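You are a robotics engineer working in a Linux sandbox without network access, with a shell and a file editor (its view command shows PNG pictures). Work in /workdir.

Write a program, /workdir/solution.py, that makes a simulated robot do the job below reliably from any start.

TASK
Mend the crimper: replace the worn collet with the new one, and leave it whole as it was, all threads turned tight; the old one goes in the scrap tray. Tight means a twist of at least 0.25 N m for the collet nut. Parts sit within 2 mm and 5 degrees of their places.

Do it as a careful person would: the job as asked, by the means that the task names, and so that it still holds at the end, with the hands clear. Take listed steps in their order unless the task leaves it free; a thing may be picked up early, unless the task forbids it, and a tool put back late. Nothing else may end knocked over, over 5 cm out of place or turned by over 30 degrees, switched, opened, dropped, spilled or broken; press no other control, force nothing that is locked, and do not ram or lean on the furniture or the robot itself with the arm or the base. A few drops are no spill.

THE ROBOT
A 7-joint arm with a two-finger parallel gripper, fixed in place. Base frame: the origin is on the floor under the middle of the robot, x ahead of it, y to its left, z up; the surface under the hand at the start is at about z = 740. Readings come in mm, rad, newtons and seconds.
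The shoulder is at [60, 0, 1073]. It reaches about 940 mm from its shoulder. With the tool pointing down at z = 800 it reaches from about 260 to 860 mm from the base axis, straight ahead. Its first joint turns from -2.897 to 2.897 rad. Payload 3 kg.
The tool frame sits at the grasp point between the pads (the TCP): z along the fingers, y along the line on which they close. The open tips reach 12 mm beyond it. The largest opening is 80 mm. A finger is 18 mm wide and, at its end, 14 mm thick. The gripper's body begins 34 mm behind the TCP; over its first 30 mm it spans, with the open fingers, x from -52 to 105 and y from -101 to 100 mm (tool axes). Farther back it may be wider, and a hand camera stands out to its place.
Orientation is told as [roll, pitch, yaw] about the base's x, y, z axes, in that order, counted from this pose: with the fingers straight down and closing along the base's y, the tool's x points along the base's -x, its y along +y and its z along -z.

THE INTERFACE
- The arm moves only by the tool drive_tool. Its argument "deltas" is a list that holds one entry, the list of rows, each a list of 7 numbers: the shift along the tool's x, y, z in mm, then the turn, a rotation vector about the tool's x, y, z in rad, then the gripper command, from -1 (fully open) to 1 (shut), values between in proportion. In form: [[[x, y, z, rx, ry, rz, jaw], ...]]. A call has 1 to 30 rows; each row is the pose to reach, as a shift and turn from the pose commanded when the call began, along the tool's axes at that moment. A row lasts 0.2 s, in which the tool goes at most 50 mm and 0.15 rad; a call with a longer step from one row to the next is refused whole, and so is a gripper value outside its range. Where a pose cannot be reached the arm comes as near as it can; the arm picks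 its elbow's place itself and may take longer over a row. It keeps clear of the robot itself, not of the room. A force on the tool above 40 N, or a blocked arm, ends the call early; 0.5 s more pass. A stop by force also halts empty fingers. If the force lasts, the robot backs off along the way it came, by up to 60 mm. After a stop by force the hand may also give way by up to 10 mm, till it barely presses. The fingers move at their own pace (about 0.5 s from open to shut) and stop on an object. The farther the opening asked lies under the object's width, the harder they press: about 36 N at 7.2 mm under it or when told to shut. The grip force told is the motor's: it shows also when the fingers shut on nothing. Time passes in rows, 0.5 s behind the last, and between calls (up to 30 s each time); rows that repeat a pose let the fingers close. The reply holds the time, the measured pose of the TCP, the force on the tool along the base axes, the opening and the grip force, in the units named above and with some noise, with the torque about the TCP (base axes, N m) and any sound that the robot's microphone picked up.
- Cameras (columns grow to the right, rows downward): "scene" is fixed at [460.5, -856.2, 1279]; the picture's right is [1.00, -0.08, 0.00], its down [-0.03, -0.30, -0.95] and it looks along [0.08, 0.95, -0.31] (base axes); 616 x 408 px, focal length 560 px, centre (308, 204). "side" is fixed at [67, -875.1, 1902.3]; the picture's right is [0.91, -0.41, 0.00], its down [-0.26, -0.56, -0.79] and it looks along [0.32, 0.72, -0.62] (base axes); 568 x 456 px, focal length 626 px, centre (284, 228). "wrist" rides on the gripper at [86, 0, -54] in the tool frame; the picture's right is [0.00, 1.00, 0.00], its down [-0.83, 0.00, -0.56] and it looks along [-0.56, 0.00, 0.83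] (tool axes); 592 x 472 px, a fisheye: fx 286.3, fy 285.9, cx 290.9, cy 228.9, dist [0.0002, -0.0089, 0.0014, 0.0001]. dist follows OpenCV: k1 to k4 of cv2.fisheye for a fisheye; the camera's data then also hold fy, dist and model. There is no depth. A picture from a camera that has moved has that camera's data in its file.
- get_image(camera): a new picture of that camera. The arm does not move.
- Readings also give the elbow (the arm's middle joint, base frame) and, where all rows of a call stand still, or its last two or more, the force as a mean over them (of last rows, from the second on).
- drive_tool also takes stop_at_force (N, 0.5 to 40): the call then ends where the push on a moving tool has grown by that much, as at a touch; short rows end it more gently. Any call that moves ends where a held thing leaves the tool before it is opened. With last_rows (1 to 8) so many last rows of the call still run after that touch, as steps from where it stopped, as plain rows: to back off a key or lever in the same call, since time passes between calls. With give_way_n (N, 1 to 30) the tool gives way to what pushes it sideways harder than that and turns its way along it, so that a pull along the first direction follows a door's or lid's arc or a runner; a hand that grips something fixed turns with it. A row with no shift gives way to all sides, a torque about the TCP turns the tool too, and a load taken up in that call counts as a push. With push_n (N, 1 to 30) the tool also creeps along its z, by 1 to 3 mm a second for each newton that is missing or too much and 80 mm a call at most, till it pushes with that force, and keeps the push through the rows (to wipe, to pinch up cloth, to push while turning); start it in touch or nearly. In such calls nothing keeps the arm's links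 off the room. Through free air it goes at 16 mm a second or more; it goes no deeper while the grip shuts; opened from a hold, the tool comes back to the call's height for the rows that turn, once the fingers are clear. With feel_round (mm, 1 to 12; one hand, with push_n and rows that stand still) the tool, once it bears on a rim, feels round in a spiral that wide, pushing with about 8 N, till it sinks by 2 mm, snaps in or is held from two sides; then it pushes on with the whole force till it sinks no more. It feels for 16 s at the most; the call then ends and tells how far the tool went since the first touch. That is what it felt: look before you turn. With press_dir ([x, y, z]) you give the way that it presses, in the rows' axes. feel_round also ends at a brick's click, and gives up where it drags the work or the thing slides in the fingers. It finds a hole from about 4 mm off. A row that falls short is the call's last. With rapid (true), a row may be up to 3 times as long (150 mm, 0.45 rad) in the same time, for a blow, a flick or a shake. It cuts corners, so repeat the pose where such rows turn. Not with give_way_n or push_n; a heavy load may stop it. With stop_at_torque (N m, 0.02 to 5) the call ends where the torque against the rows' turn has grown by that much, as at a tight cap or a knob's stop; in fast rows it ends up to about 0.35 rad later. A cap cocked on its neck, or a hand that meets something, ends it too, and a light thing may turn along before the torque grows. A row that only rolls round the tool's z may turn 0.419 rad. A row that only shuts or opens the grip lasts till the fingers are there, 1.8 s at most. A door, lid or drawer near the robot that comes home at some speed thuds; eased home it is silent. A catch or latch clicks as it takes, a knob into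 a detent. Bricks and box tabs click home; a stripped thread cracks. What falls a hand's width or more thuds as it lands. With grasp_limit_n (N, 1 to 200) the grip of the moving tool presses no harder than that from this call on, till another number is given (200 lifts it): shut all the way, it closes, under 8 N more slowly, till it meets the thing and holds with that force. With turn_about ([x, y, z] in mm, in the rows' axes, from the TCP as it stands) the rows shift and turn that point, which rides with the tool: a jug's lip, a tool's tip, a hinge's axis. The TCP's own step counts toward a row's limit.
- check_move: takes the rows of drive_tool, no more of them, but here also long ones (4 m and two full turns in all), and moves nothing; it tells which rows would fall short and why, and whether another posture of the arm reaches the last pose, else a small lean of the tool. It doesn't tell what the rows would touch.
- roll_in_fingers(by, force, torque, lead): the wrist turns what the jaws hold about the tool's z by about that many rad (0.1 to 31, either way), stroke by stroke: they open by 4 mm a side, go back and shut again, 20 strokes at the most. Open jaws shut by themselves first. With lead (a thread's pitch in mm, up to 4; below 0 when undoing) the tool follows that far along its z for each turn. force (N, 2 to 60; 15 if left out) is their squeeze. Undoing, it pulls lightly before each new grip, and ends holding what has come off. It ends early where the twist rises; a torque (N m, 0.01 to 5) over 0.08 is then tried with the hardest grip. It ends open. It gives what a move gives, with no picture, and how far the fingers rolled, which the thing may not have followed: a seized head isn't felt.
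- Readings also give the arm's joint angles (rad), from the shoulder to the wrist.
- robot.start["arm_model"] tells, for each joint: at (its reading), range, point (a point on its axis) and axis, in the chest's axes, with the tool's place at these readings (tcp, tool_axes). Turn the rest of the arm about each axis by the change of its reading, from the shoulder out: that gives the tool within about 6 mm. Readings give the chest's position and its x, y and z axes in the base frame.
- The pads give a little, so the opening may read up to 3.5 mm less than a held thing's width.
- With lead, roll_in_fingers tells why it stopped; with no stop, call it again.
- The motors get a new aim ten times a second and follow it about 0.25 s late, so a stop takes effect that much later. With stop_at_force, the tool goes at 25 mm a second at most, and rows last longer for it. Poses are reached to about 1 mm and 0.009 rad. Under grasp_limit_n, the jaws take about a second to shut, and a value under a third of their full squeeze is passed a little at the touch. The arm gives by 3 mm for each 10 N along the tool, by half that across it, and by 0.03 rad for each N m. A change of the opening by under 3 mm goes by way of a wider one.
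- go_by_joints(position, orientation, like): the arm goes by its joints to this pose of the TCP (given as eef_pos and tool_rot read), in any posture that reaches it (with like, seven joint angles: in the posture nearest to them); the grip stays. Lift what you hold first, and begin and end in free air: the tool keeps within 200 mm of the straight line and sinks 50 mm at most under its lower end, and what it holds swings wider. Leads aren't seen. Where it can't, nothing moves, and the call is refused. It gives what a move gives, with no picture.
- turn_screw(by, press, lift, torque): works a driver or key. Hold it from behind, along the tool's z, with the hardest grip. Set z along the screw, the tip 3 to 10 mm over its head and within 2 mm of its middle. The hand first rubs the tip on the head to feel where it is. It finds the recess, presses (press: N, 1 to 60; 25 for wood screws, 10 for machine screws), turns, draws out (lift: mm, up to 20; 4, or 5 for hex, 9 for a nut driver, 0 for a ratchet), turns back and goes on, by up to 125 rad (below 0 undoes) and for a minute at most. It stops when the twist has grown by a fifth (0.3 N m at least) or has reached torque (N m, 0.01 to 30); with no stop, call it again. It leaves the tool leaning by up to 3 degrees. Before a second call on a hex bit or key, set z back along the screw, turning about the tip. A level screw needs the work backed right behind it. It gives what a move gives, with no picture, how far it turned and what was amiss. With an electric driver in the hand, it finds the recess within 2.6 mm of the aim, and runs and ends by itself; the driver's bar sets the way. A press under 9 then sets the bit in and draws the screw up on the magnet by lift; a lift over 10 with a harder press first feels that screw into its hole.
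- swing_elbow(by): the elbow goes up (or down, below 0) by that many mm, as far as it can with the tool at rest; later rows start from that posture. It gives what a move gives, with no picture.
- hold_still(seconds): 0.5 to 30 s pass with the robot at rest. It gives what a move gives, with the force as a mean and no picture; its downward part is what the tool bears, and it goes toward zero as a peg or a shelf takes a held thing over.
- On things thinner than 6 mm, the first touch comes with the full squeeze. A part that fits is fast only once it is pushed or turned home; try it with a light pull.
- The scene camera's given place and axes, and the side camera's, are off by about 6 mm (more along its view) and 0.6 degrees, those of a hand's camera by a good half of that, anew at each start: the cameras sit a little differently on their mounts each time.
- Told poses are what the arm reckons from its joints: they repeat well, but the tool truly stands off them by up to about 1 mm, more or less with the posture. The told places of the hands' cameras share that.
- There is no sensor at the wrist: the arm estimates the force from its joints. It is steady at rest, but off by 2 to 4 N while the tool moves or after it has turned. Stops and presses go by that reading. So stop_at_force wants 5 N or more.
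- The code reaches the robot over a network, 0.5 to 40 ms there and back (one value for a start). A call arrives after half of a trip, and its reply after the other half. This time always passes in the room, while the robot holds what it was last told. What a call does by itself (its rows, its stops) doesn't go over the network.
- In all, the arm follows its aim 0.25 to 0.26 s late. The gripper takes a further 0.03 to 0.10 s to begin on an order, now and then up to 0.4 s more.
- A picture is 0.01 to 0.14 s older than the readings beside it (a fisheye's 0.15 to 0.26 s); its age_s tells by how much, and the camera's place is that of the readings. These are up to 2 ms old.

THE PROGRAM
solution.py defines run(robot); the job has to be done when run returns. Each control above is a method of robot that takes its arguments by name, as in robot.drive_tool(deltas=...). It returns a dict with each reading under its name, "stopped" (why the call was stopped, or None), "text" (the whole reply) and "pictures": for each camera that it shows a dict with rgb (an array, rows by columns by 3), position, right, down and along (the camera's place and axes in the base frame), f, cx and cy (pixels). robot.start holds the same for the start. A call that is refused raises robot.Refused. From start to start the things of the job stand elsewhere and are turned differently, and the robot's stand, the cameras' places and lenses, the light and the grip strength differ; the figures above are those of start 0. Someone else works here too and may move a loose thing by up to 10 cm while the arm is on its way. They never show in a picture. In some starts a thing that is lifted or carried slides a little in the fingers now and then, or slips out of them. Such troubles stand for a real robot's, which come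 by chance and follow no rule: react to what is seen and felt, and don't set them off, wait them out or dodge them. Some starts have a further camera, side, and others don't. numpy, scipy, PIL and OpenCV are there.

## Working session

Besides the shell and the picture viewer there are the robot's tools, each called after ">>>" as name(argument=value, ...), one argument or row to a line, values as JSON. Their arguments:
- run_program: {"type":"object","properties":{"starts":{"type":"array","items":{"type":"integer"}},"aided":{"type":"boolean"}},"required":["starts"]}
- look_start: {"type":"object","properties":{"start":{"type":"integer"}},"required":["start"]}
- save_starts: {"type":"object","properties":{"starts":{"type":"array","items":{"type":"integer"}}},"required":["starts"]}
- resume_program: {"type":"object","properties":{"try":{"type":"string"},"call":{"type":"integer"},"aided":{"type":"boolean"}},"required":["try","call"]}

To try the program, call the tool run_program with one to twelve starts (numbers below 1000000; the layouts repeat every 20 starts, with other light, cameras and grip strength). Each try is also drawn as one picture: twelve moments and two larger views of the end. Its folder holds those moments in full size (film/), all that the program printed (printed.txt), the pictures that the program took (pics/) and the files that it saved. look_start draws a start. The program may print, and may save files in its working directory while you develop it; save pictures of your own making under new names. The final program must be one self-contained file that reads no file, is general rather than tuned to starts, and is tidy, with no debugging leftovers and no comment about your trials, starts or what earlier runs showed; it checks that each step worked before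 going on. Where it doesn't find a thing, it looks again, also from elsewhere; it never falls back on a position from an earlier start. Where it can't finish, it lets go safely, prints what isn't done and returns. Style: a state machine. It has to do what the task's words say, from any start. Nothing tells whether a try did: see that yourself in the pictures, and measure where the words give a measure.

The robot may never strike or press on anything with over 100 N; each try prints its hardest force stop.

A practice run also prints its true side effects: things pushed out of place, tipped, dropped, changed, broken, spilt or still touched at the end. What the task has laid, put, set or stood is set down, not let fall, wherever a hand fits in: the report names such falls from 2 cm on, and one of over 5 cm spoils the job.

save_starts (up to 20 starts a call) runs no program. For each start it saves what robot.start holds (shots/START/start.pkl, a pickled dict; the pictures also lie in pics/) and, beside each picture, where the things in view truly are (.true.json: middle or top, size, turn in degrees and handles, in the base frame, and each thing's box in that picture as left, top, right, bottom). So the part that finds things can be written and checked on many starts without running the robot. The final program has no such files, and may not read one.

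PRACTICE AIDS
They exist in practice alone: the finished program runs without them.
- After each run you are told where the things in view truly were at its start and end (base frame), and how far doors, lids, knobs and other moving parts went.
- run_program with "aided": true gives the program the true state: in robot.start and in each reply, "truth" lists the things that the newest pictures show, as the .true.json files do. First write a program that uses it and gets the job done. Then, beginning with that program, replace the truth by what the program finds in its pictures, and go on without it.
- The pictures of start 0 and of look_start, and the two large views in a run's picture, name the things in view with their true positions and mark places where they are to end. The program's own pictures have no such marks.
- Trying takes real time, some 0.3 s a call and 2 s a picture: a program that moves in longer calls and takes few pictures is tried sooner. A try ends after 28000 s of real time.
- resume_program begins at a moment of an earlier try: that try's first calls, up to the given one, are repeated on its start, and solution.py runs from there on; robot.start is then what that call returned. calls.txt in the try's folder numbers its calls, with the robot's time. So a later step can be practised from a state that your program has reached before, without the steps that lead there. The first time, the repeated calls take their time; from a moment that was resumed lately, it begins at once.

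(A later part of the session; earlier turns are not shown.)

View /workdir/pics/m_scene0.png

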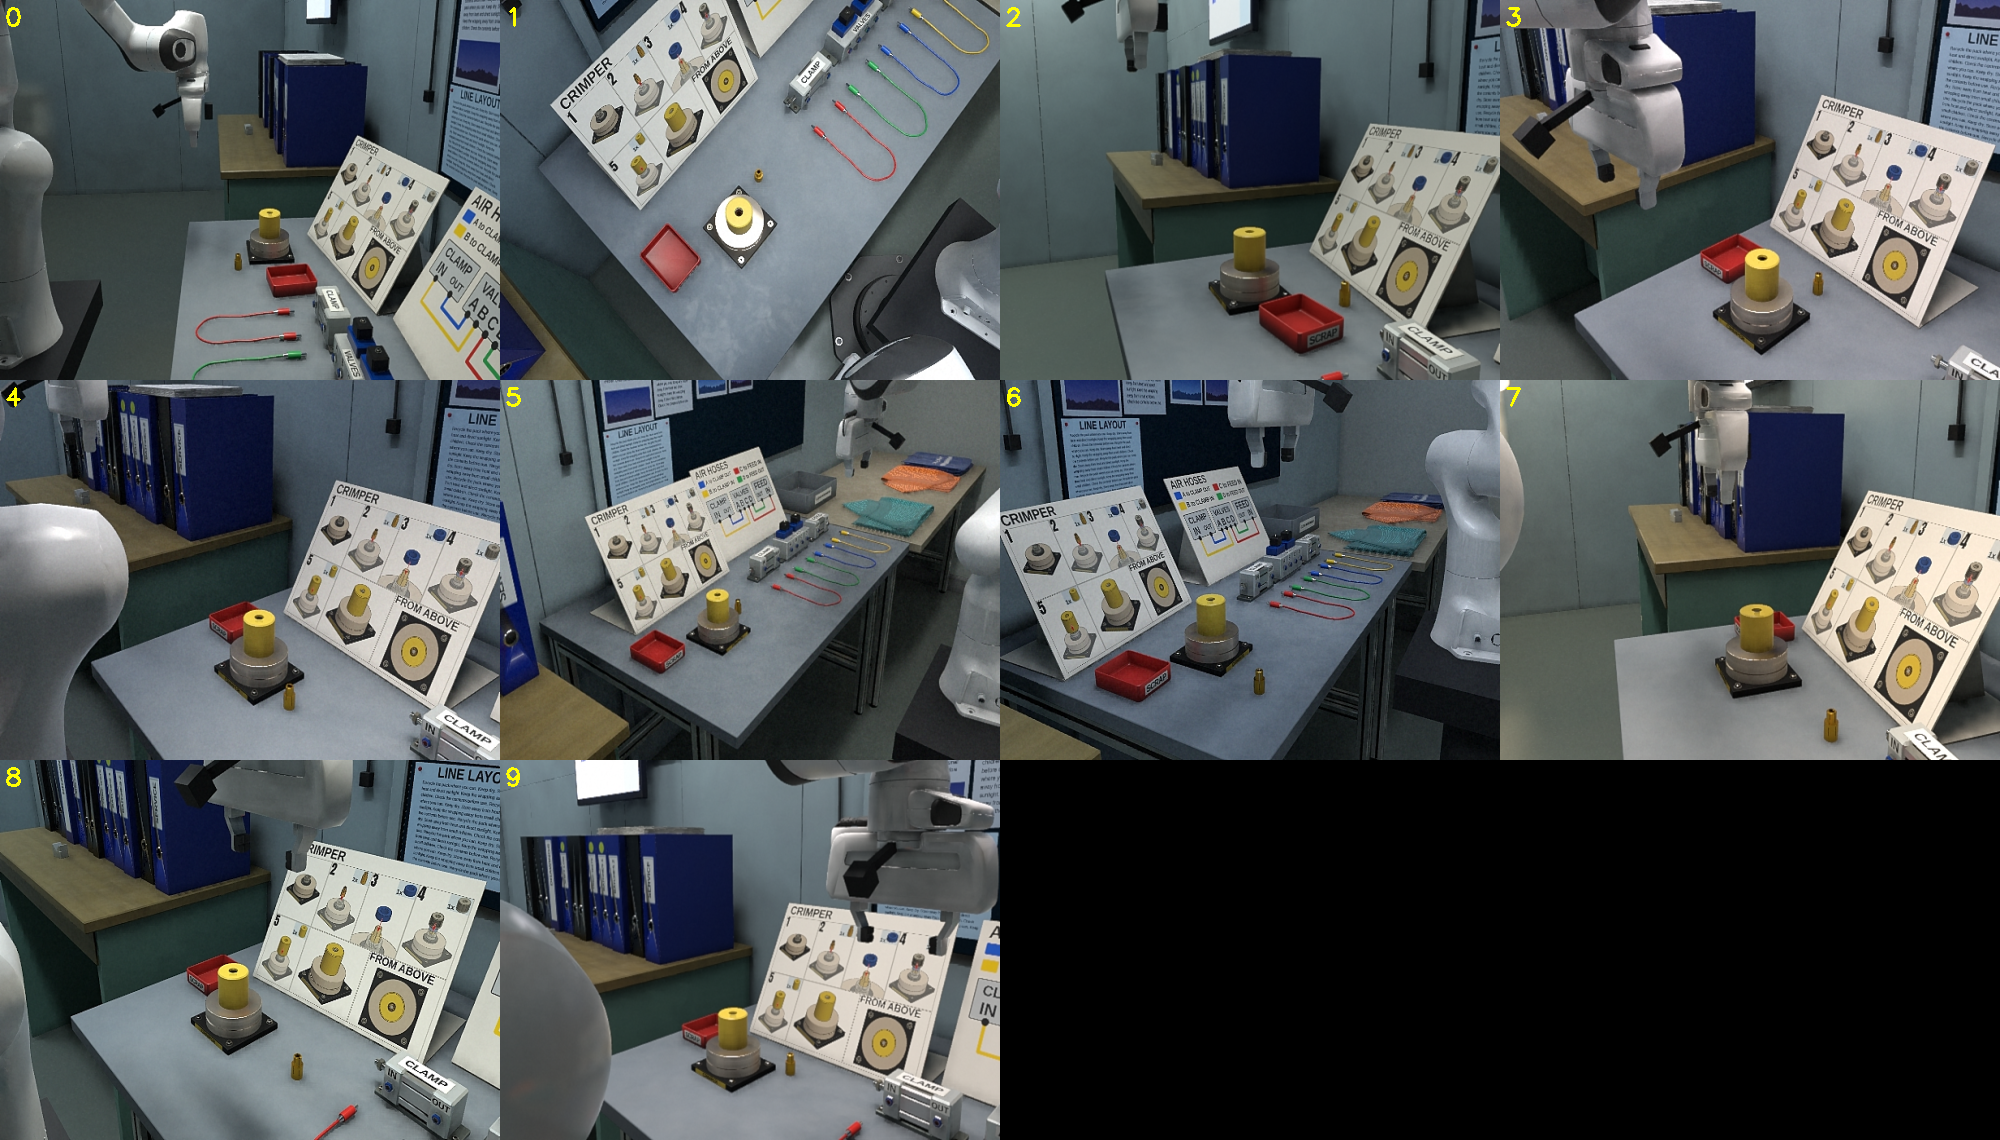

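View /workdir/pics/m_wrist0.png

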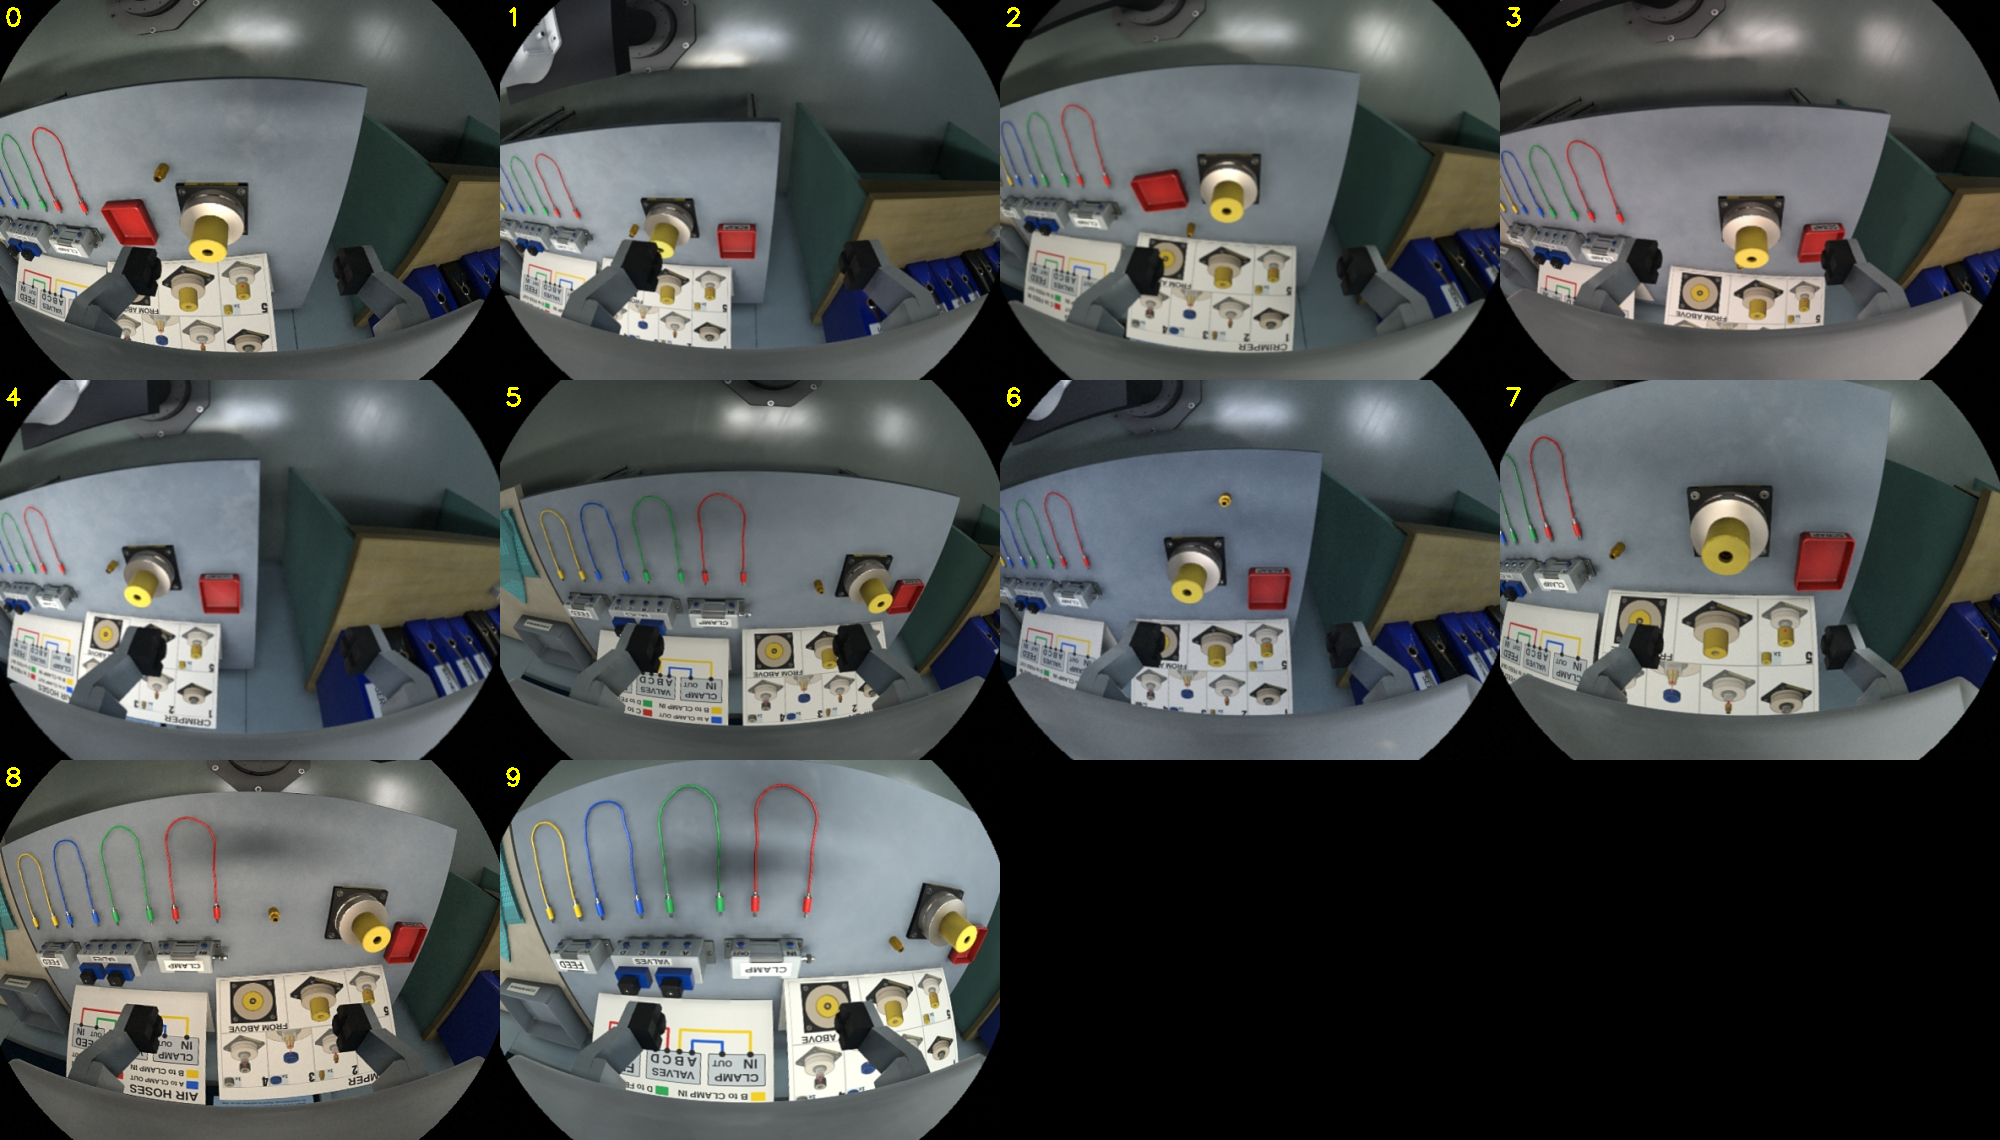

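View /workdir/pics/m_scene1.png

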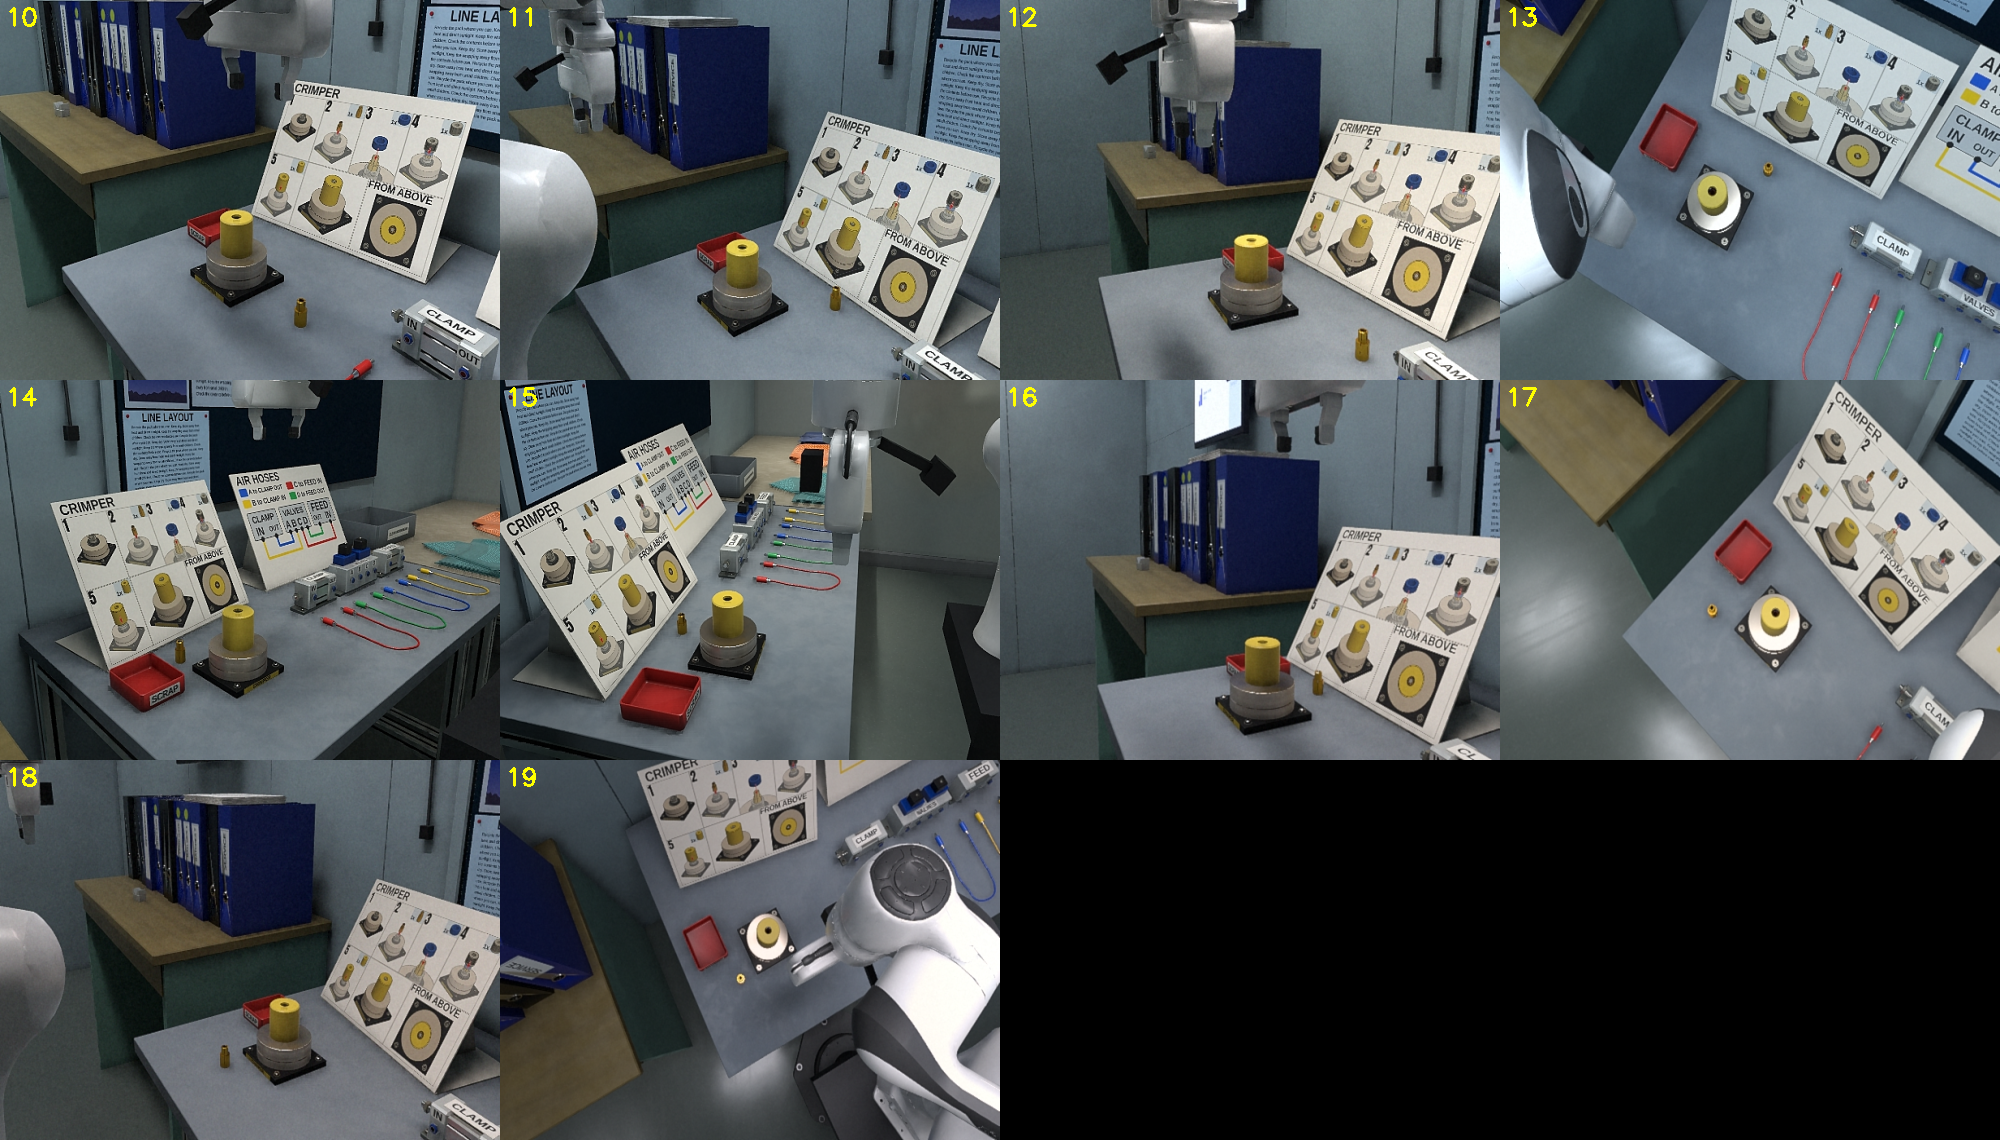

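```bash
cd /workdir; cat > crop.py <<'E'
import sys,cv2
f,x0,y0,x1,y1,s=sys.argv[1],*map(int,sys.argv[2:7])
im=cv2.imread(f)[y0:y1,x0:x1]
cv2.imwrite(sys.argv[7] if len(sys.argv)>7 else 'pics/crop.png',cv2.resize(im,None,fx=s,fy=s,interpolation=cv2.INTER_CUBIC))
E
python3 -c "
import cv2
print(cv2.imread('shots/3/pics/000_scene.png').shape)"; python3 crop.py shots/3/pics/000_scene.png 240 80 616 400 4
```

```text
(408, 616, 3)
```

View /workdir/pics/crop.png

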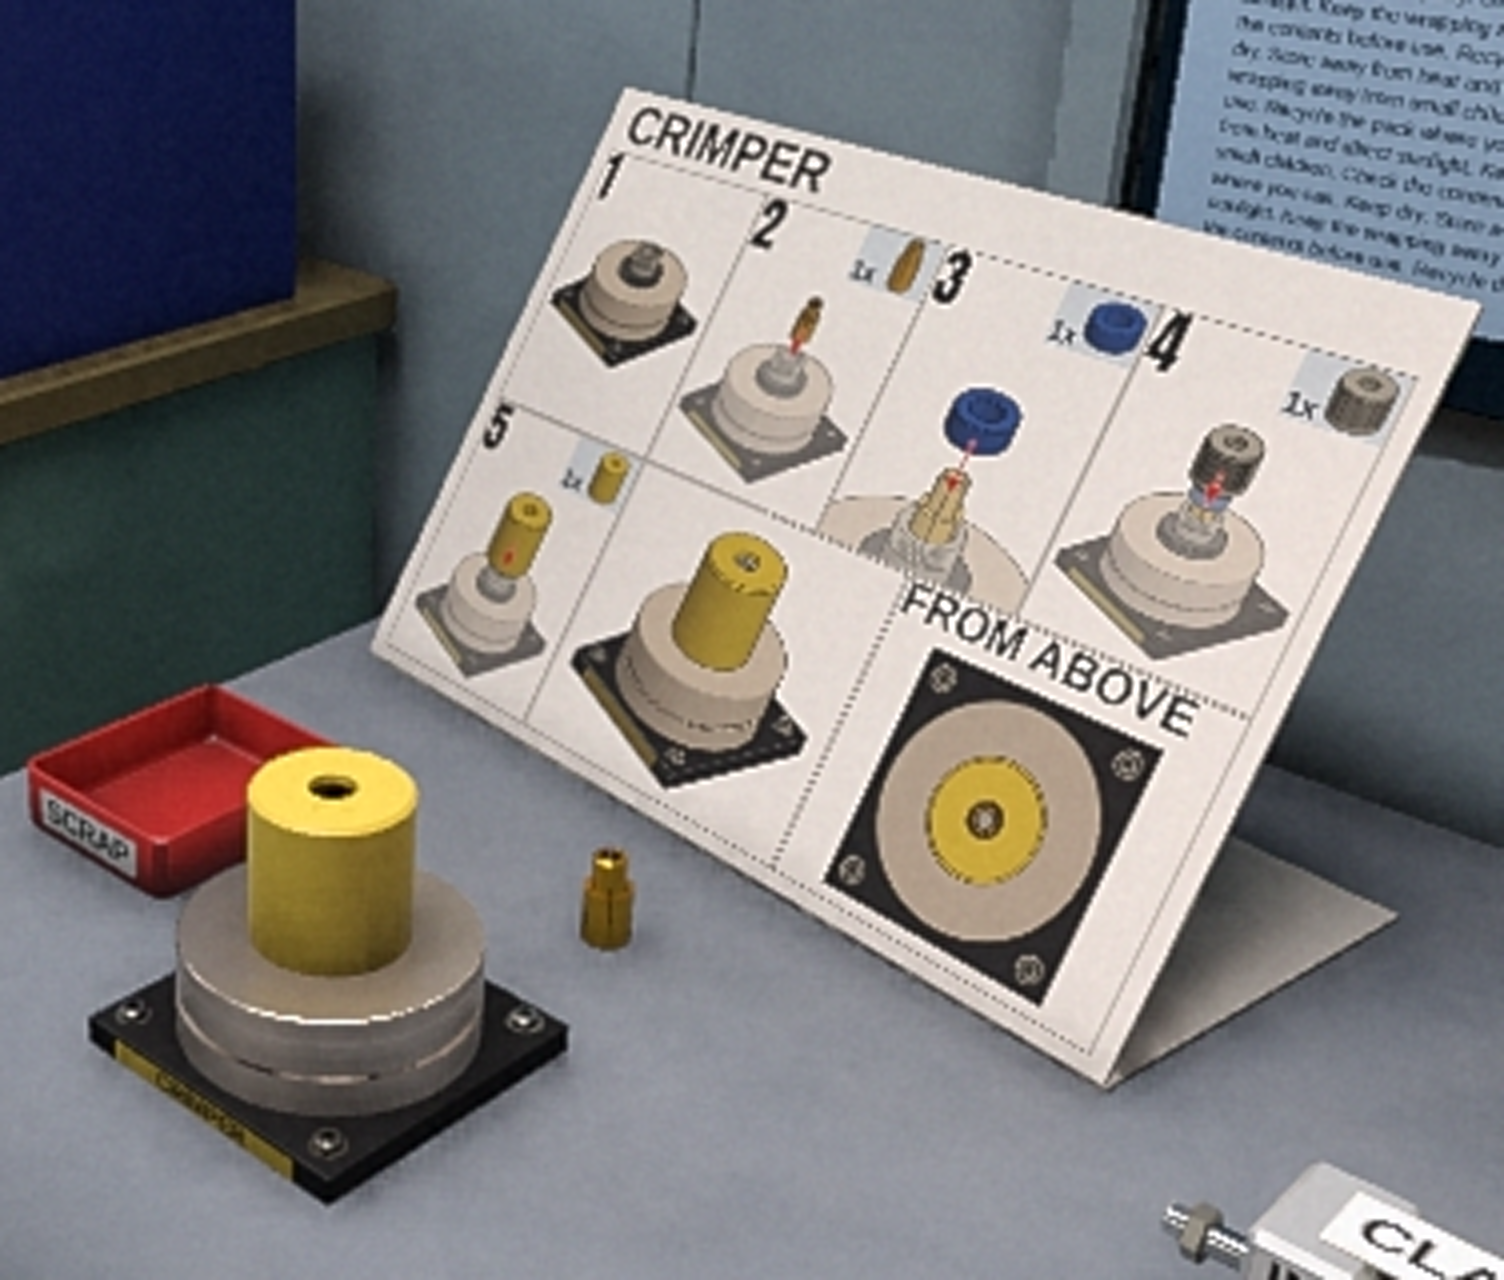

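```bash
cd /workdir; cat > lib.py <<'E'
import numpy as np, pickle, cv2
from scipy.spatial.transform import Rotation as Rot
R0=np.diag([-1.,1.,-1.])
def rot_of(rpy): return Rot.from_euler('xyz',rpy).as_matrix()@R0
class Arm:
    def __init__(s,robot):
        s.r=robot; s.last=robot.start; s.jaw=1-2*min(80,robot.start['opening'])/80; s.n=0
        if robot.start['grip_force']>3: s.jaw=1
        s.truth={}; s.take(robot.start)
    def take(s,rep,tag=''):
        if 'eef_pos' in rep: s.last=rep
        for t in (rep.get('truth') or []):
            if isinstance(t,dict): s.truth[t['name']]=t
        if tag: print(tag,'t',rep['time_s'],'p',rep['eef_pos'],'r',rep['tool_rot'],'F',rep['force'],'T',rep['wrist_torque'],'o',rep['opening'],'g',rep['grip_force'],'stop',rep['stopped'],'pics',list(rep.get('pictures',{})))
        return rep
    @property
    def p(s): return np.array(s.last['eef_pos'],float)
    @property
    def R(s): return rot_of(s.last['tool_rot'])
    def go(s,p=None,rpy=None,jaw=None,step=40,astep=.13,hold=1,**k):
        p=s.p if p is None else np.array(p,float); R=s.R if rpy is None else rot_of(rpy)
        if jaw is not None: s.jaw=jaw
        d=s.R.T@(p-s.p); w=Rot.from_matrix(s.R.T@R).as_rotvec()
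        n=int(max(1,np.ceil(np.linalg.norm(d)/step),np.ceil(np.linalg.norm(w)/astep)))
        n=min(n,30-hold)
        rows=[[*(d*(i+1)/n),*(w*(i+1)/n),s.jaw] for i in range(n)]
        rows+=[rows[-1]]*hold
        return s.take(s.r.drive_tool(deltas=[[list(map(float,r)) for r in rows]],**k),'go')
    def grip(s,jaw,n=4,**k):
        s.jaw=jaw
        return s.take(s.r.drive_tool(deltas=[[[0,0,0,0,0,0,float(jaw)]]*n],**k),'grip')
    def shot(s,name,cam='wrist'):
        rep=s.r.get_image(camera=cam); s.take(rep)
        pic=rep['pictures'][cam]
        pickle.dump({k:v for k,v in rep.items()},open(f'{name}.pkl','wb'))
        cv2.imwrite(f'x_{name}.png',pic['rgb'][:,:,::-1])
        return pic
def J(w): return 1-2*w/80
E
cat > solution.py <<'E'
import sys; sys.path.insert(0,'/workdir')
from lib import *
def run(robot):
    a=Arm(robot)
    print(robot.start['truth'])
    c=np.array(a.truth['finger guard']['centre'][:2])
    r=a.go([*c,950],[0,0,0]); print(r['text']); print(r.keys())
    a.go([*c,950],[0,0,0])
    a.shot('a')
    a.go([*c,880],[0,0,0]); a.shot('b')
    r=a.r.get_image(camera='scene'); print(r['text'],r.keys())
    a.go([*c,830],[0,0,0],stop_at_force=10); a.shot('c')
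    r=a.grip(1,n=6,grasp_limit_n=30); print(r['text'])
    a.shot('d')
    r=a.go([*c,850],step=3,stop_at_force=15); print(r['text'])
    a.shot('e');a.shot('es','scene')
E
```

```text
(no output)
```

>>> run_program(
  starts=[3],
  aided=true,
)

```text
start 3: the program ran to its end; ended at 12 s after 13 calls; force stops 0; side effects: ch guard is still touched; picture: runs/002_start3/film.png
truly, at the start (base frame, mm): new collet middle [739.0, 295.0, 759.0], turned -81.0 degrees; collet nut middle [610.0, 320.0, 824.0], turned -90.0 degrees; finger guard middle [610.0, 320.0, 819.0], turned -90.0 degrees; scrap top [680.0, 475.0, 744.0], turned -90.0 degrees
truly, at the end (base frame, mm): new collet middle [739.0, 295.0, 759.0], turned -81.0 degrees; collet nut middle [610.0, 320.0, 824.0], turned -90.0 degrees; finger guard middle [610.0, 320.0, 839.0], turned -90.0 degrees; scrap top [680.0, 475.0, 744.0], turned -90.0 degrees; scrap tray middle [680.0, 475.0, 755.0], turned -90.0 degrees; leaflet middle [913.0, 308.0, 873.0], turned -98.0 degrees; red plug middle [609.0, 32.0, 746.0], turned -90.0 degrees; red air hose middle [493.0, -10.0, 743.0]; red plug middle [609.0, -52.0, 746.0], turned -90.0 degrees; green plug middle [609.0, -108.0, 746.0], turned -90.0 degrees
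790.0, 848.0]}, {'name': 'scrap', 'top': [680.0, 475.0, 744.0], 'size': [84.0, 104.0], 'yaw': -90.0}]
go t 2.2 p [610.3, 320.1, 949.6] r [0.002, 0.0, 0.0] F [-1.2, 0.2, 0.0] T [-0.05, -0.26, -0.01] o 80.0 g 0.0 stop None pics []
time_s: 2.2
eef_pos: [610.3, 320.1, 949.6]
tool_rot: [0.002, 0.0, 0.0]
force: [-1.2, 0.2, 0.0]
wrist_torque: [-0.05, -0.26, -0.01]
opening: 80.0
grip_force: 0.0
joint angles: [0.613, 0.396, -0.094, 1.854, 0.047, 0.894, 0.496]
elbow: [225.9, 107.2, 1332.9]
joints allow a turn about the tool's z of: [2.094, -4.712]
chest position: [0.1, 0.0, 1073.1]
chest axes: [[1.0, -0.0001, 0.0], [0.0001, 1.0, 0.0], [0.0, 0.0, 1.0]]
dict_keys(['stopped', 'text', 'time_s', 'eef_pos', 'tool_rot', 'force', 'wrist_torque', 'opening', 'grip_force', 'joint angles', 'elbow', "joints allow a turn about the tool's z of", 'chest position', 'chest axes', 'truth', 'pictures'])
go t 3.1 p [610.2, 320.6, 951.0] r [0.002, -0.001, 0.0] F [-0.6, -1.0, 0.0] T [0.13, -0.27, 0.0] o 80.0 g 0.0 stop None pics []
go t 4.2 p [609.4, 319.7, 879.2] r [0.002, -0.001, 0.0] F [0.6, -0.3, 0.9] T [0.06, -0.13, -0.05] o 80.0 g 0.1 stop None pics []
taken dict_keys(['stopped', 'text', 'taken', 'truth', 'pictures'])
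go t 7.0 p [609.9, 318.8, 830.6] r [-0.005, 0.004, 0.0] F [-0.5, 0.7, -1.5] T [-0.05, -0.12, 0.17] o 80.0 g 0.0 stop None pics []
grip t 9.3 p [610.2, 319.7, 831.0] r [-0.002, 0.004, 0.001] F [-1.2, 3.7, -1.1] T [0.14, -0.26, 0.1] o 58.2 g 28.1 stop None pics []
time_s: 9.3
eef_pos: [610.2, 319.7, 831.0]
tool_rot: [-0.002, 0.004, 0.001]
force: [-1.2, 3.7, -1.1]
mean force: [-1.38, 2.75, -1.18]
wrist_torque: [0.14, -0.26, 0.1]
opening: 58.2
grip_force: 28.1
joint angles: [0.595, 0.599, -0.073, 1.873, 0.065, 0.675, 0.483]
elbow: [266.9, 133.0, 1287.9]
joints allow a turn about the tool's z of: [2.094, -4.712]
chest position: [-0.0, 0.1, 1073.1]
chest axes: [[1.0, 0.0, 0.0], [0.0, 1.0, -0.0001], [0.0, 0.0001, 1.0]]
heard: pop
go t 11.5 p [610.3, 320.5, 849.9] r [-0.005, 0.004, 0.002] F [0.9, -0.2, -3.3] T [-0.11, 0.11, -0.05] o 58.2 g 28.4 stop None pics []
time_s: 11.5
eef_pos: [610.3, 320.5, 849.9]
tool_rot: [-0.005, 0.004, 0.002]
force: [0.9, -0.2, -3.3]
wrist_torque: [-0.11, 0.11, -0.05]
opening: 58.2
grip_force: 28.4
joint angles: [0.628, 0.565, -0.106, 1.874, 0.084, 0.712, 0.473]
elbow: [257.9, 133.1, 1296.1]
joints allow a turn about the tool's z of: [2.094, -4.712]
chest position: [-0.0, 0.0, 1073.1]
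chest axes: [[1.0, 0.0, 0.0], [0.0, 1.0, 0.0], [0.0, 0.0, 1.0]]
```

```bash
cd /workdir; ls -R runs/002_start3; cat runs/002_start3/calls.txt; cat > tile.py <<'E'
import sys,cv2,numpy as np
# tile.py out cols scale files...
out,cols,s=sys.argv[1],int(sys.argv[2]),float(sys.argv[3]); ims=[]
for f in sys.argv[4:]:
    im=cv2.imread(f); im=cv2.resize(im,None,fx=s,fy=s,interpolation=cv2.INTER_CUBIC if s>1 else cv2.INTER_AREA)
    cv2.putText(im,f.split('/')[-1],(5,20),0,0.6,(0,255,255),2); ims.append(im)
H=max(i.shape[0] for i in ims);W=max(i.shape[1] for i in ims)
ims=[np.pad(i,((0,H-i.shape[0]),(0,W-i.shape[1]),(0,0))) for i in ims]
while len(ims)%cols: ims.append(ims[0]*0)
cv2.imwrite(out,np.vstack([np.hstack(ims[i:i+cols]) for i in range(0,len(ims),cols)]))
E
python3 tile.py pics/t.png 3 1.1 runs/002_start3/x_*.png
```

```text
runs/002_start3:
a.pkl
b.pkl
c.pkl
calls.txt
d.pkl
e.pkl
es.pkl
film
film.png
pics
printed.txt
solution.py
x_a.png
x_b.png
x_c.png
x_d.png
x_e.png
x_es.png

runs/002_start3/film:
00_0s.png
01_0s.png
02_4s.png
03_4s.png
04_4s.png
05_9s.png
06_9s.png
07_12s.png
08_12s.png
09_12s.png
10_12s.png
11_12s.png

runs/002_start3/pics:
000_scene.json
000_scene.png
000_side.json
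000_side.png
000_wrist.json
000_wrist.png
003_wrist.json
003_wrist.png
005_wrist.json
005_wrist.png
006_scene.json
006_scene.png
008_wrist.json
008_wrist.png
011_wrist.json
011_wrist.png
013_wrist.json
013_wrist.png
014_scene.json
014_scene.png
1 2.2 s drive_tool
2 3.1 s drive_tool
3 3.1 s get_image
4 4.2 s drive_tool
5 4.2 s get_image
6 4.3 s get_image
7 7.0 s drive_tool
8 7.0 s get_image
9 9.3 s drive_tool
10 9.3 s get_image
11 11.5 s drive_tool
12 11.5 s get_image
13 11.5 s get_image
```

View /workdir/pics/t.png

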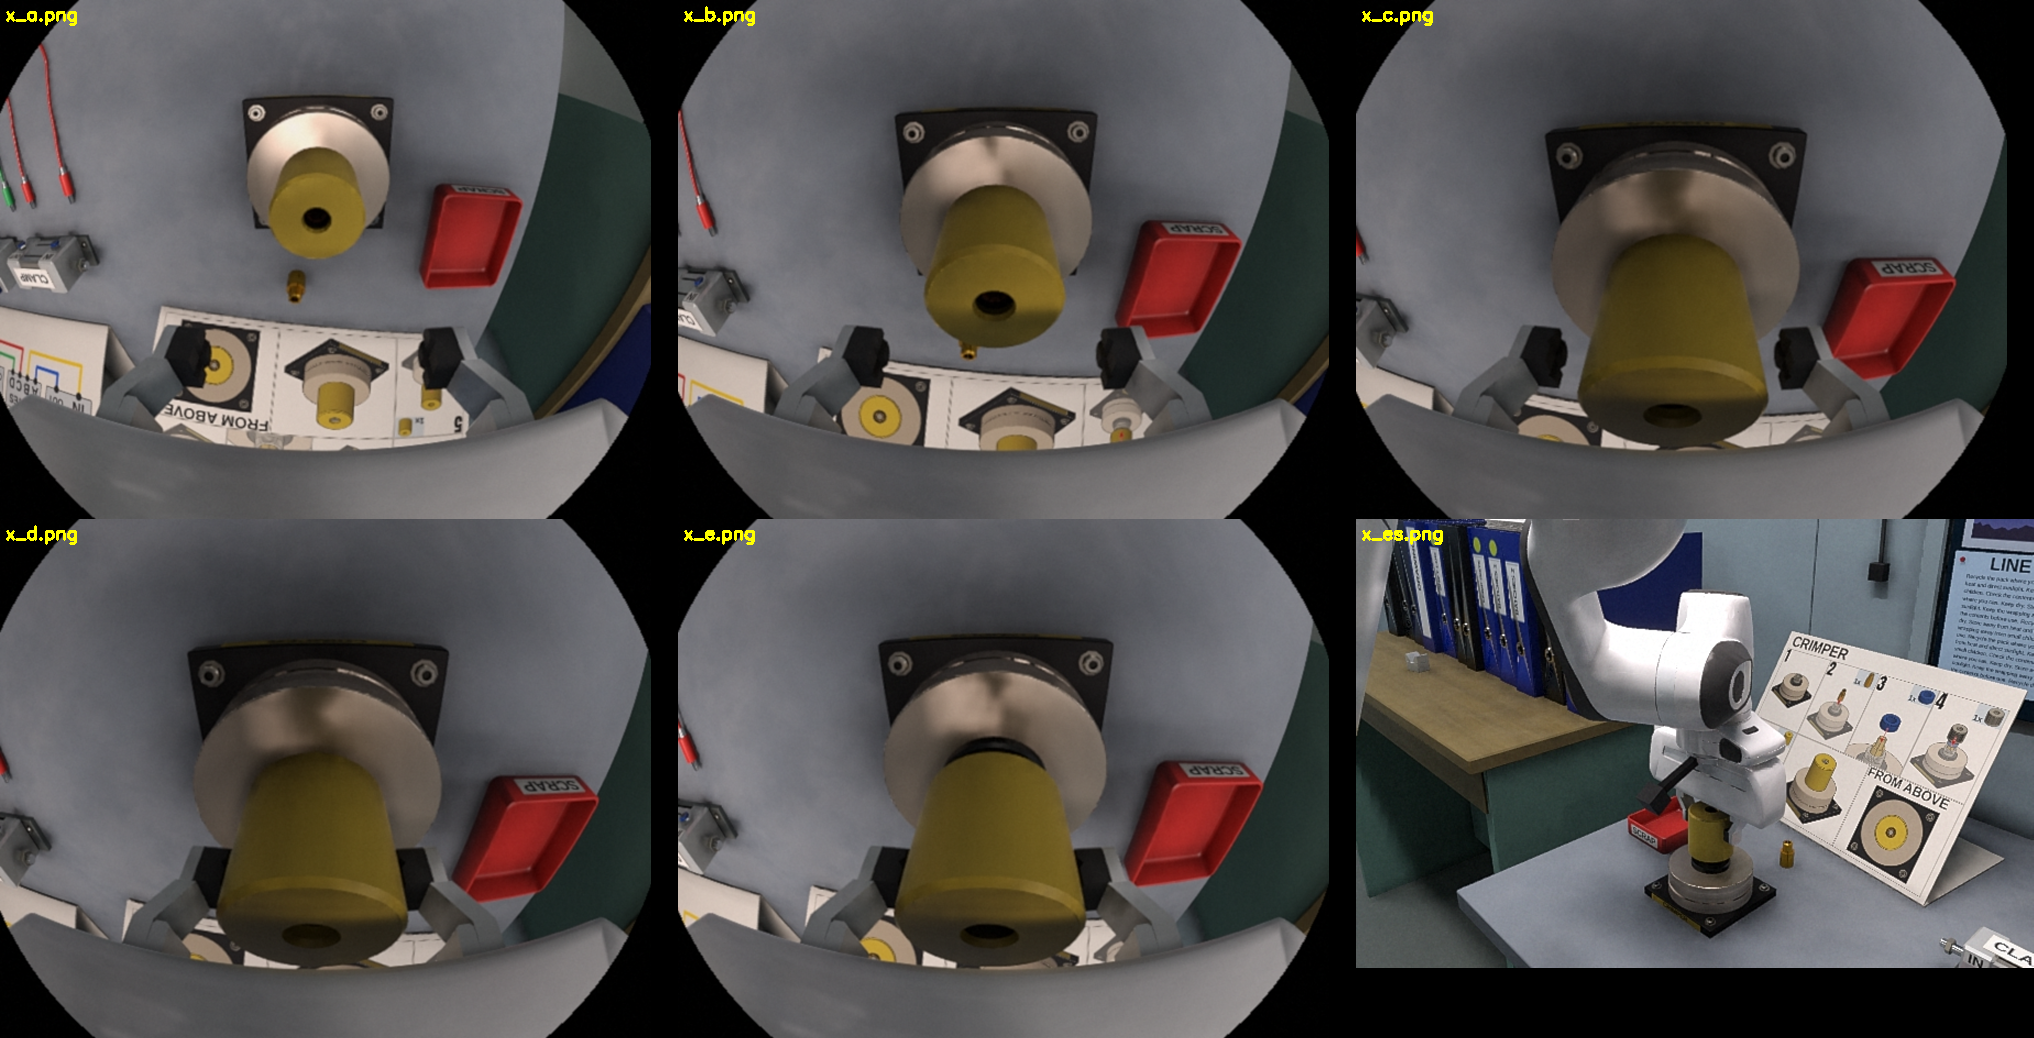

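```bash
cd /workdir; cat > solution.py <<'E'
import sys; sys.path.insert(0,'/workdir')
from lib import *
def run(robot):
    a=Arm(robot)
    c=np.array([610,320.])
    a.go([*c,910],[0,0,0],step=15); a.shot('a')
    g=np.array([480,420.])
    a.go([*g,910],[0,0,0]); a.go([*g,800],[0,0,0]); a.shot('b')
    r=a.go([*g,770],[0,0,0],step=3,stop_at_force=6); print(r['text'])
    a.grip(-1); a.go([*g,900],[0,0,0])
    a.go([*c,900],[0,0,0]); a.shot('c');a.shot('cs','scene')
    a.go([c[0]+20,c[1],860],[0,0,0]); a.shot('d')
    a.go([*c,860],[0,0,0]);
    a.go([*c,828],[0,0,0],stop_at_force=10); a.shot('e')
    r=a.grip(1,n=6,grasp_limit_n=200); print(r['text'])
    a.shot('f')
    r=a.take(robot.roll_in_fingers(by=-6,force=30,lead=-2)); print(r['text']); print(r.keys())
    a.shot('g');a.shot('gs','scene')
    print(a.truth)
E
```

```text
(no output)
```

>>> resume_program(
  try="002_start3",
  call=11,
  aided=true,
)

```text
start 3: the program ran to its end; ended at 55 s after 21 calls; force stops 0; side effects: none; picture: runs/003_start3/film.png
truly, at the start (base frame, mm): new collet middle [739.0, 295.0, 759.0], turned -81.0 degrees; collet nut middle [610.0, 320.0, 824.0], turned -90.0 degrees; finger guard middle [610.0, 320.0, 819.0], turned -90.0 degrees; scrap top [680.0, 475.0, 744.0], turned -90.0 degrees
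truly, at the end (base frame, mm): new collet middle [739.0, 295.0, 759.0], turned -81.0 degrees; thrust ring middle [610.0, 320.0, 831.0], turned -90.0 degrees; collet nut middle [610.0, 320.0, 826.0], turned -106.0 degrees; finger guard middle [480.0, 419.0, 769.0], turned -90.0 degrees; worn collet middle [610.0, 320.0, 820.0], turned -90.0 degrees; scrap top [680.0, 475.0, 744.0], turned -90.0 degrees; scrap tray middle [680.0, 475.0, 755.0], turned -90.0 degrees; leaflet middle [913.0, 308.0, 873.0], turned -98.0 degrees; red plug middle [609.0, 32.0, 746.0], turned -90.0 degrees; red air hose middle [493.0, -10.0, 743.0]; red plug middle [609.0, -52.0, 746.0], turned -90.0 degrees; green plug middle [609.0, -108.0, 746.0], turned -90.0 degrees
joints allow a turn about the tool's z of: [2.094, -4.712]
chest position: [-0.0, 0.0, 1073.1]
chest axes: [[1.0, 0.0, 0.0], [0.0, 1.0, 0.0], [0.0, 0.0, 1.0]]
time_s: 54.5
eef_pos: [610.2, 320.9, 830.8]
tool_rot: [0.026, 0.002, 2.875]
force: [-0.6, -1.9, 1.6]
mean force: [-1.6, -2.16, 0.99]
wrist_torque: [0.76, 0.06, 0.16]
opening: 65.0
grip_force: 0.1
joint angles: [0.07, 0.679, 0.496, 1.84, -0.478, 0.763, -2.042]
elbow: [311.2, 57.0, 1274.1]
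chest position: [-0.0, 0.0, 1073.1]
chest axes: [[1.0, 0.0, 0.0], [0.0, 1.0, 0.0], [0.0, 0.0, 1.0]]
fingers rolled: -6.004
strokes: 3
dict_keys(['stopped', 'text', 'time_s', 'eef_pos', 'tool_rot', 'force', 'mean force', 'wrist_torque', 'opening', 'grip_force', 'joint angles', 'elbow', 'chest position', 'chest axes', 'fingers rolled', 'strokes', 'truth', 'pictures'])
{'new collet': {'name': 'new collet', 'centre': [739.0, 295.0, 759.0], 'size': [20.0, 20.0, 38.0], 'yaw': -81.0, 'tilt': 0, 'foot_top_z': [740.0, 778.0]}, 'collet nut': {'name': 'collet nut', 'centre': [610.0, 320.0, 826.0], 'size': [43.0, 43.0, 33.0], 'yaw': -106.0, 'tilt': 0, 'foot_top_z': [809.0, 842.0]}, 'finger guard': {'name': 'finger guard', 'centre': [480.0, 419.0, 769.0], 'size': [59.0, 59.0, 58.0], 'yaw': -90.0, 'tilt': 0, 'foot_top_z': [740.0, 798.0]}, 'scrap': {'name': 'scrap', 'top': [680.0, 475.0, 744.0], 'size': [84.0, 104.0], 'yaw': -90.0}, 'scrap tray': {'name': 'scrap tray', 'centre': [680.0, 475.0, 755.0], 'size': [90.0, 110.0, 30.0], 'yaw': -90.0, 'tilt': 0, 'foot_top_z': [740.0, 770.0]}, 'leaflet': {'name': 'leaflet', 'centre': [913.0, 308.0, 873.0], 'size': [420.0, 193.0, 265.0], 'yaw': -98.0, 'tilt': 0, 'foot_top_z': [740.0, 1005.0]}, 'red plug': {'name': 'red plug', 'centre': [609.0, -52.0, 746.0], 'size': [13.0, 13.0, 46.0], 'yaw': -90.0, 'tilt': 90, 'foot_top_z': [740.0, 753.0]}, 'red air hose': {'name': 'red air hose', 'centre': [493.0, -10.0, 743.0], 'corners': [[588.0, -52.0, 746.0], [588.0, 32.0, 746.0], [432.0, 22.0, 742.0], [423.0, -38.0, 742.0]], 'top_z': 747.0}, 'green plug': {'name': 'green plug', 'centre': [609.0, -108.0, 746.0], 'size': [13.0, 13.0, 46.0], 'yaw': -90.0, 'tilt': 90, 'foot_top_z': [740.0, 753.0]}, 'thrust ring': {'name': 'thrust ring', 'centre': [610.0, 320.0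, 831.0], 'size': [30.0, 30.0, 12.0], 'yaw': -90.0, 'tilt': 0, 'foot_top_z': [825.0, 837.0]}, 'worn collet': {'name': 'worn collet', 'centre': [610.0, 320.0, 820.0], 'size': [20.0, 20.0, 38.0], 'yaw': -90.0, 'tilt': 0, 'foot_top_z': [801.0, 839.0]}}
```

```bash
cd /workdir; grep -v -e chest -e elbow -e joint runs/003_start3/printed.txt | cut -c1-200| head -70;  python3 tile.py pics/t.png 3 1.1 runs/003_start3/x_*.png
```

```text
go t 13.2 p [609.3, 319.4, 909.9] r [0.002, -0.003, 0.002] F [2.5, -0.8, -1.8] T [-0.1, 0.19, -0.01] o 58.2 g 28.1 stop None pics []
go t 15.2 p [480.3, 420.8, 909.6] r [-0.003, 0.002, 0.002] F [2.2, 0.0, -1.3] T [-0.18, 0.36, 0.0] o 58.2 g 28.1 stop None pics []
go t 16.5 p [480.5, 420.0, 799.7] r [-0.003, 0.0, 0.0] F [1.8, -1.3, 0.1] T [0.0, 0.2, 0.09] o 58.2 g 27.8 stop None pics []
go t 18.8 p [480.8, 420.1, 779.8] r [0.002, -0.005, 0.0] F [-0.4, 2.0, 1.0] T [-0.34, -0.01, 0.0] o 58.2 g 28.1 stop stopped in row 9: the force on the tool changed by as much as was asked; the comman
time_s: 18.8
eef_pos: [480.8, 420.1, 779.8]
tool_rot: [0.002, -0.005, 0.0]
force: [-0.4, 2.0, 1.0]
wrist_torque: [-0.34, -0.01, 0.0]
opening: 58.2
grip_force: 28.1
stopped in row 9: the force on the tool changed by as much as was asked; the commanded pose now lies on the row's line, as far along as the tool got
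grip t 20.5 p [480.3, 419.6, 779.8] r [0.002, -0.005, 0.0] F [-1.8, 0.7, 0.5] T [-0.09, -0.14, -0.05] o 80.0 g 0.1 stop None pics []
go t 22.1 p [480.2, 419.5, 900.2] r [0.003, 0.006, -0.007] F [-1.5, 2.3, -2.4] T [-0.14, -0.22, -0.05] o 80.0 g 0.1 stop None pics []
go t 23.8 p [610.4, 320.3, 900.1] r [-0.003, 0.0, 0.0] F [-0.9, 1.7, -1.8] T [-0.18, 0.01, -0.07] o 80.0 g 0.1 stop None pics []
go t 25.0 p [629.9, 320.5, 860.2] r [-0.003, 0.0, 0.0] F [-1.2, 1.3, -1.9] T [-0.18, 0.04, 0.03] o 80.0 g 0.1 stop None pics []
go t 25.9 p [610.1, 320.3, 860.1] r [0.003, -0.007, -0.002] F [-1.5, 0.3, -1.9] T [-0.22, -0.08, -0.13] o 80.0 g 0.0 stop None pics []
go t 27.9 p [610.1, 320.1, 828.0] r [0.002, 0.004, 0.005] F [0.2, 0.6, 3.1] T [0.19, -0.09, 0.02] o 80.0 g 0.1 stop None pics []
grip t 29.9 p [610.1, 320.4, 828.1] r [0.002, 0.004, 0.005] F [-1.2, 0.0, 3.9] T [-0.12, -0.29, -0.1] o 42.8 g 35.7 stop None pics []
time_s: 29.9
eef_pos: [610.1, 320.4, 828.1]
tool_rot: [0.002, 0.004, 0.005]
force: [-1.2, 0.0, 3.9]
mean force: [0.15, 0.12, 3.44]
wrist_torque: [-0.12, -0.29, -0.1]
opening: 42.8
grip_force: 35.7
time_s: 54.5
eef_pos: [610.2, 320.9, 830.8]
tool_rot: [0.026, 0.002, 2.875]
force: [-0.6, -1.9, 1.6]
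mean force: [-1.6, -2.16, 0.99]
wrist_torque: [0.76, 0.06, 0.16]
opening: 65.0
grip_force: 0.1
fingers rolled: -6.004
strokes: 3
{'new collet': {'name': 'new collet', 'centre': [739.0, 295.0, 759.0], 'size': [20.0, 20.0, 38.0], 'yaw': -81.0, 'tilt': 0, 'foot_top_z': [740.0, 778.0]}, 'collet nut': {'name': 'collet nut', 'centre'
```

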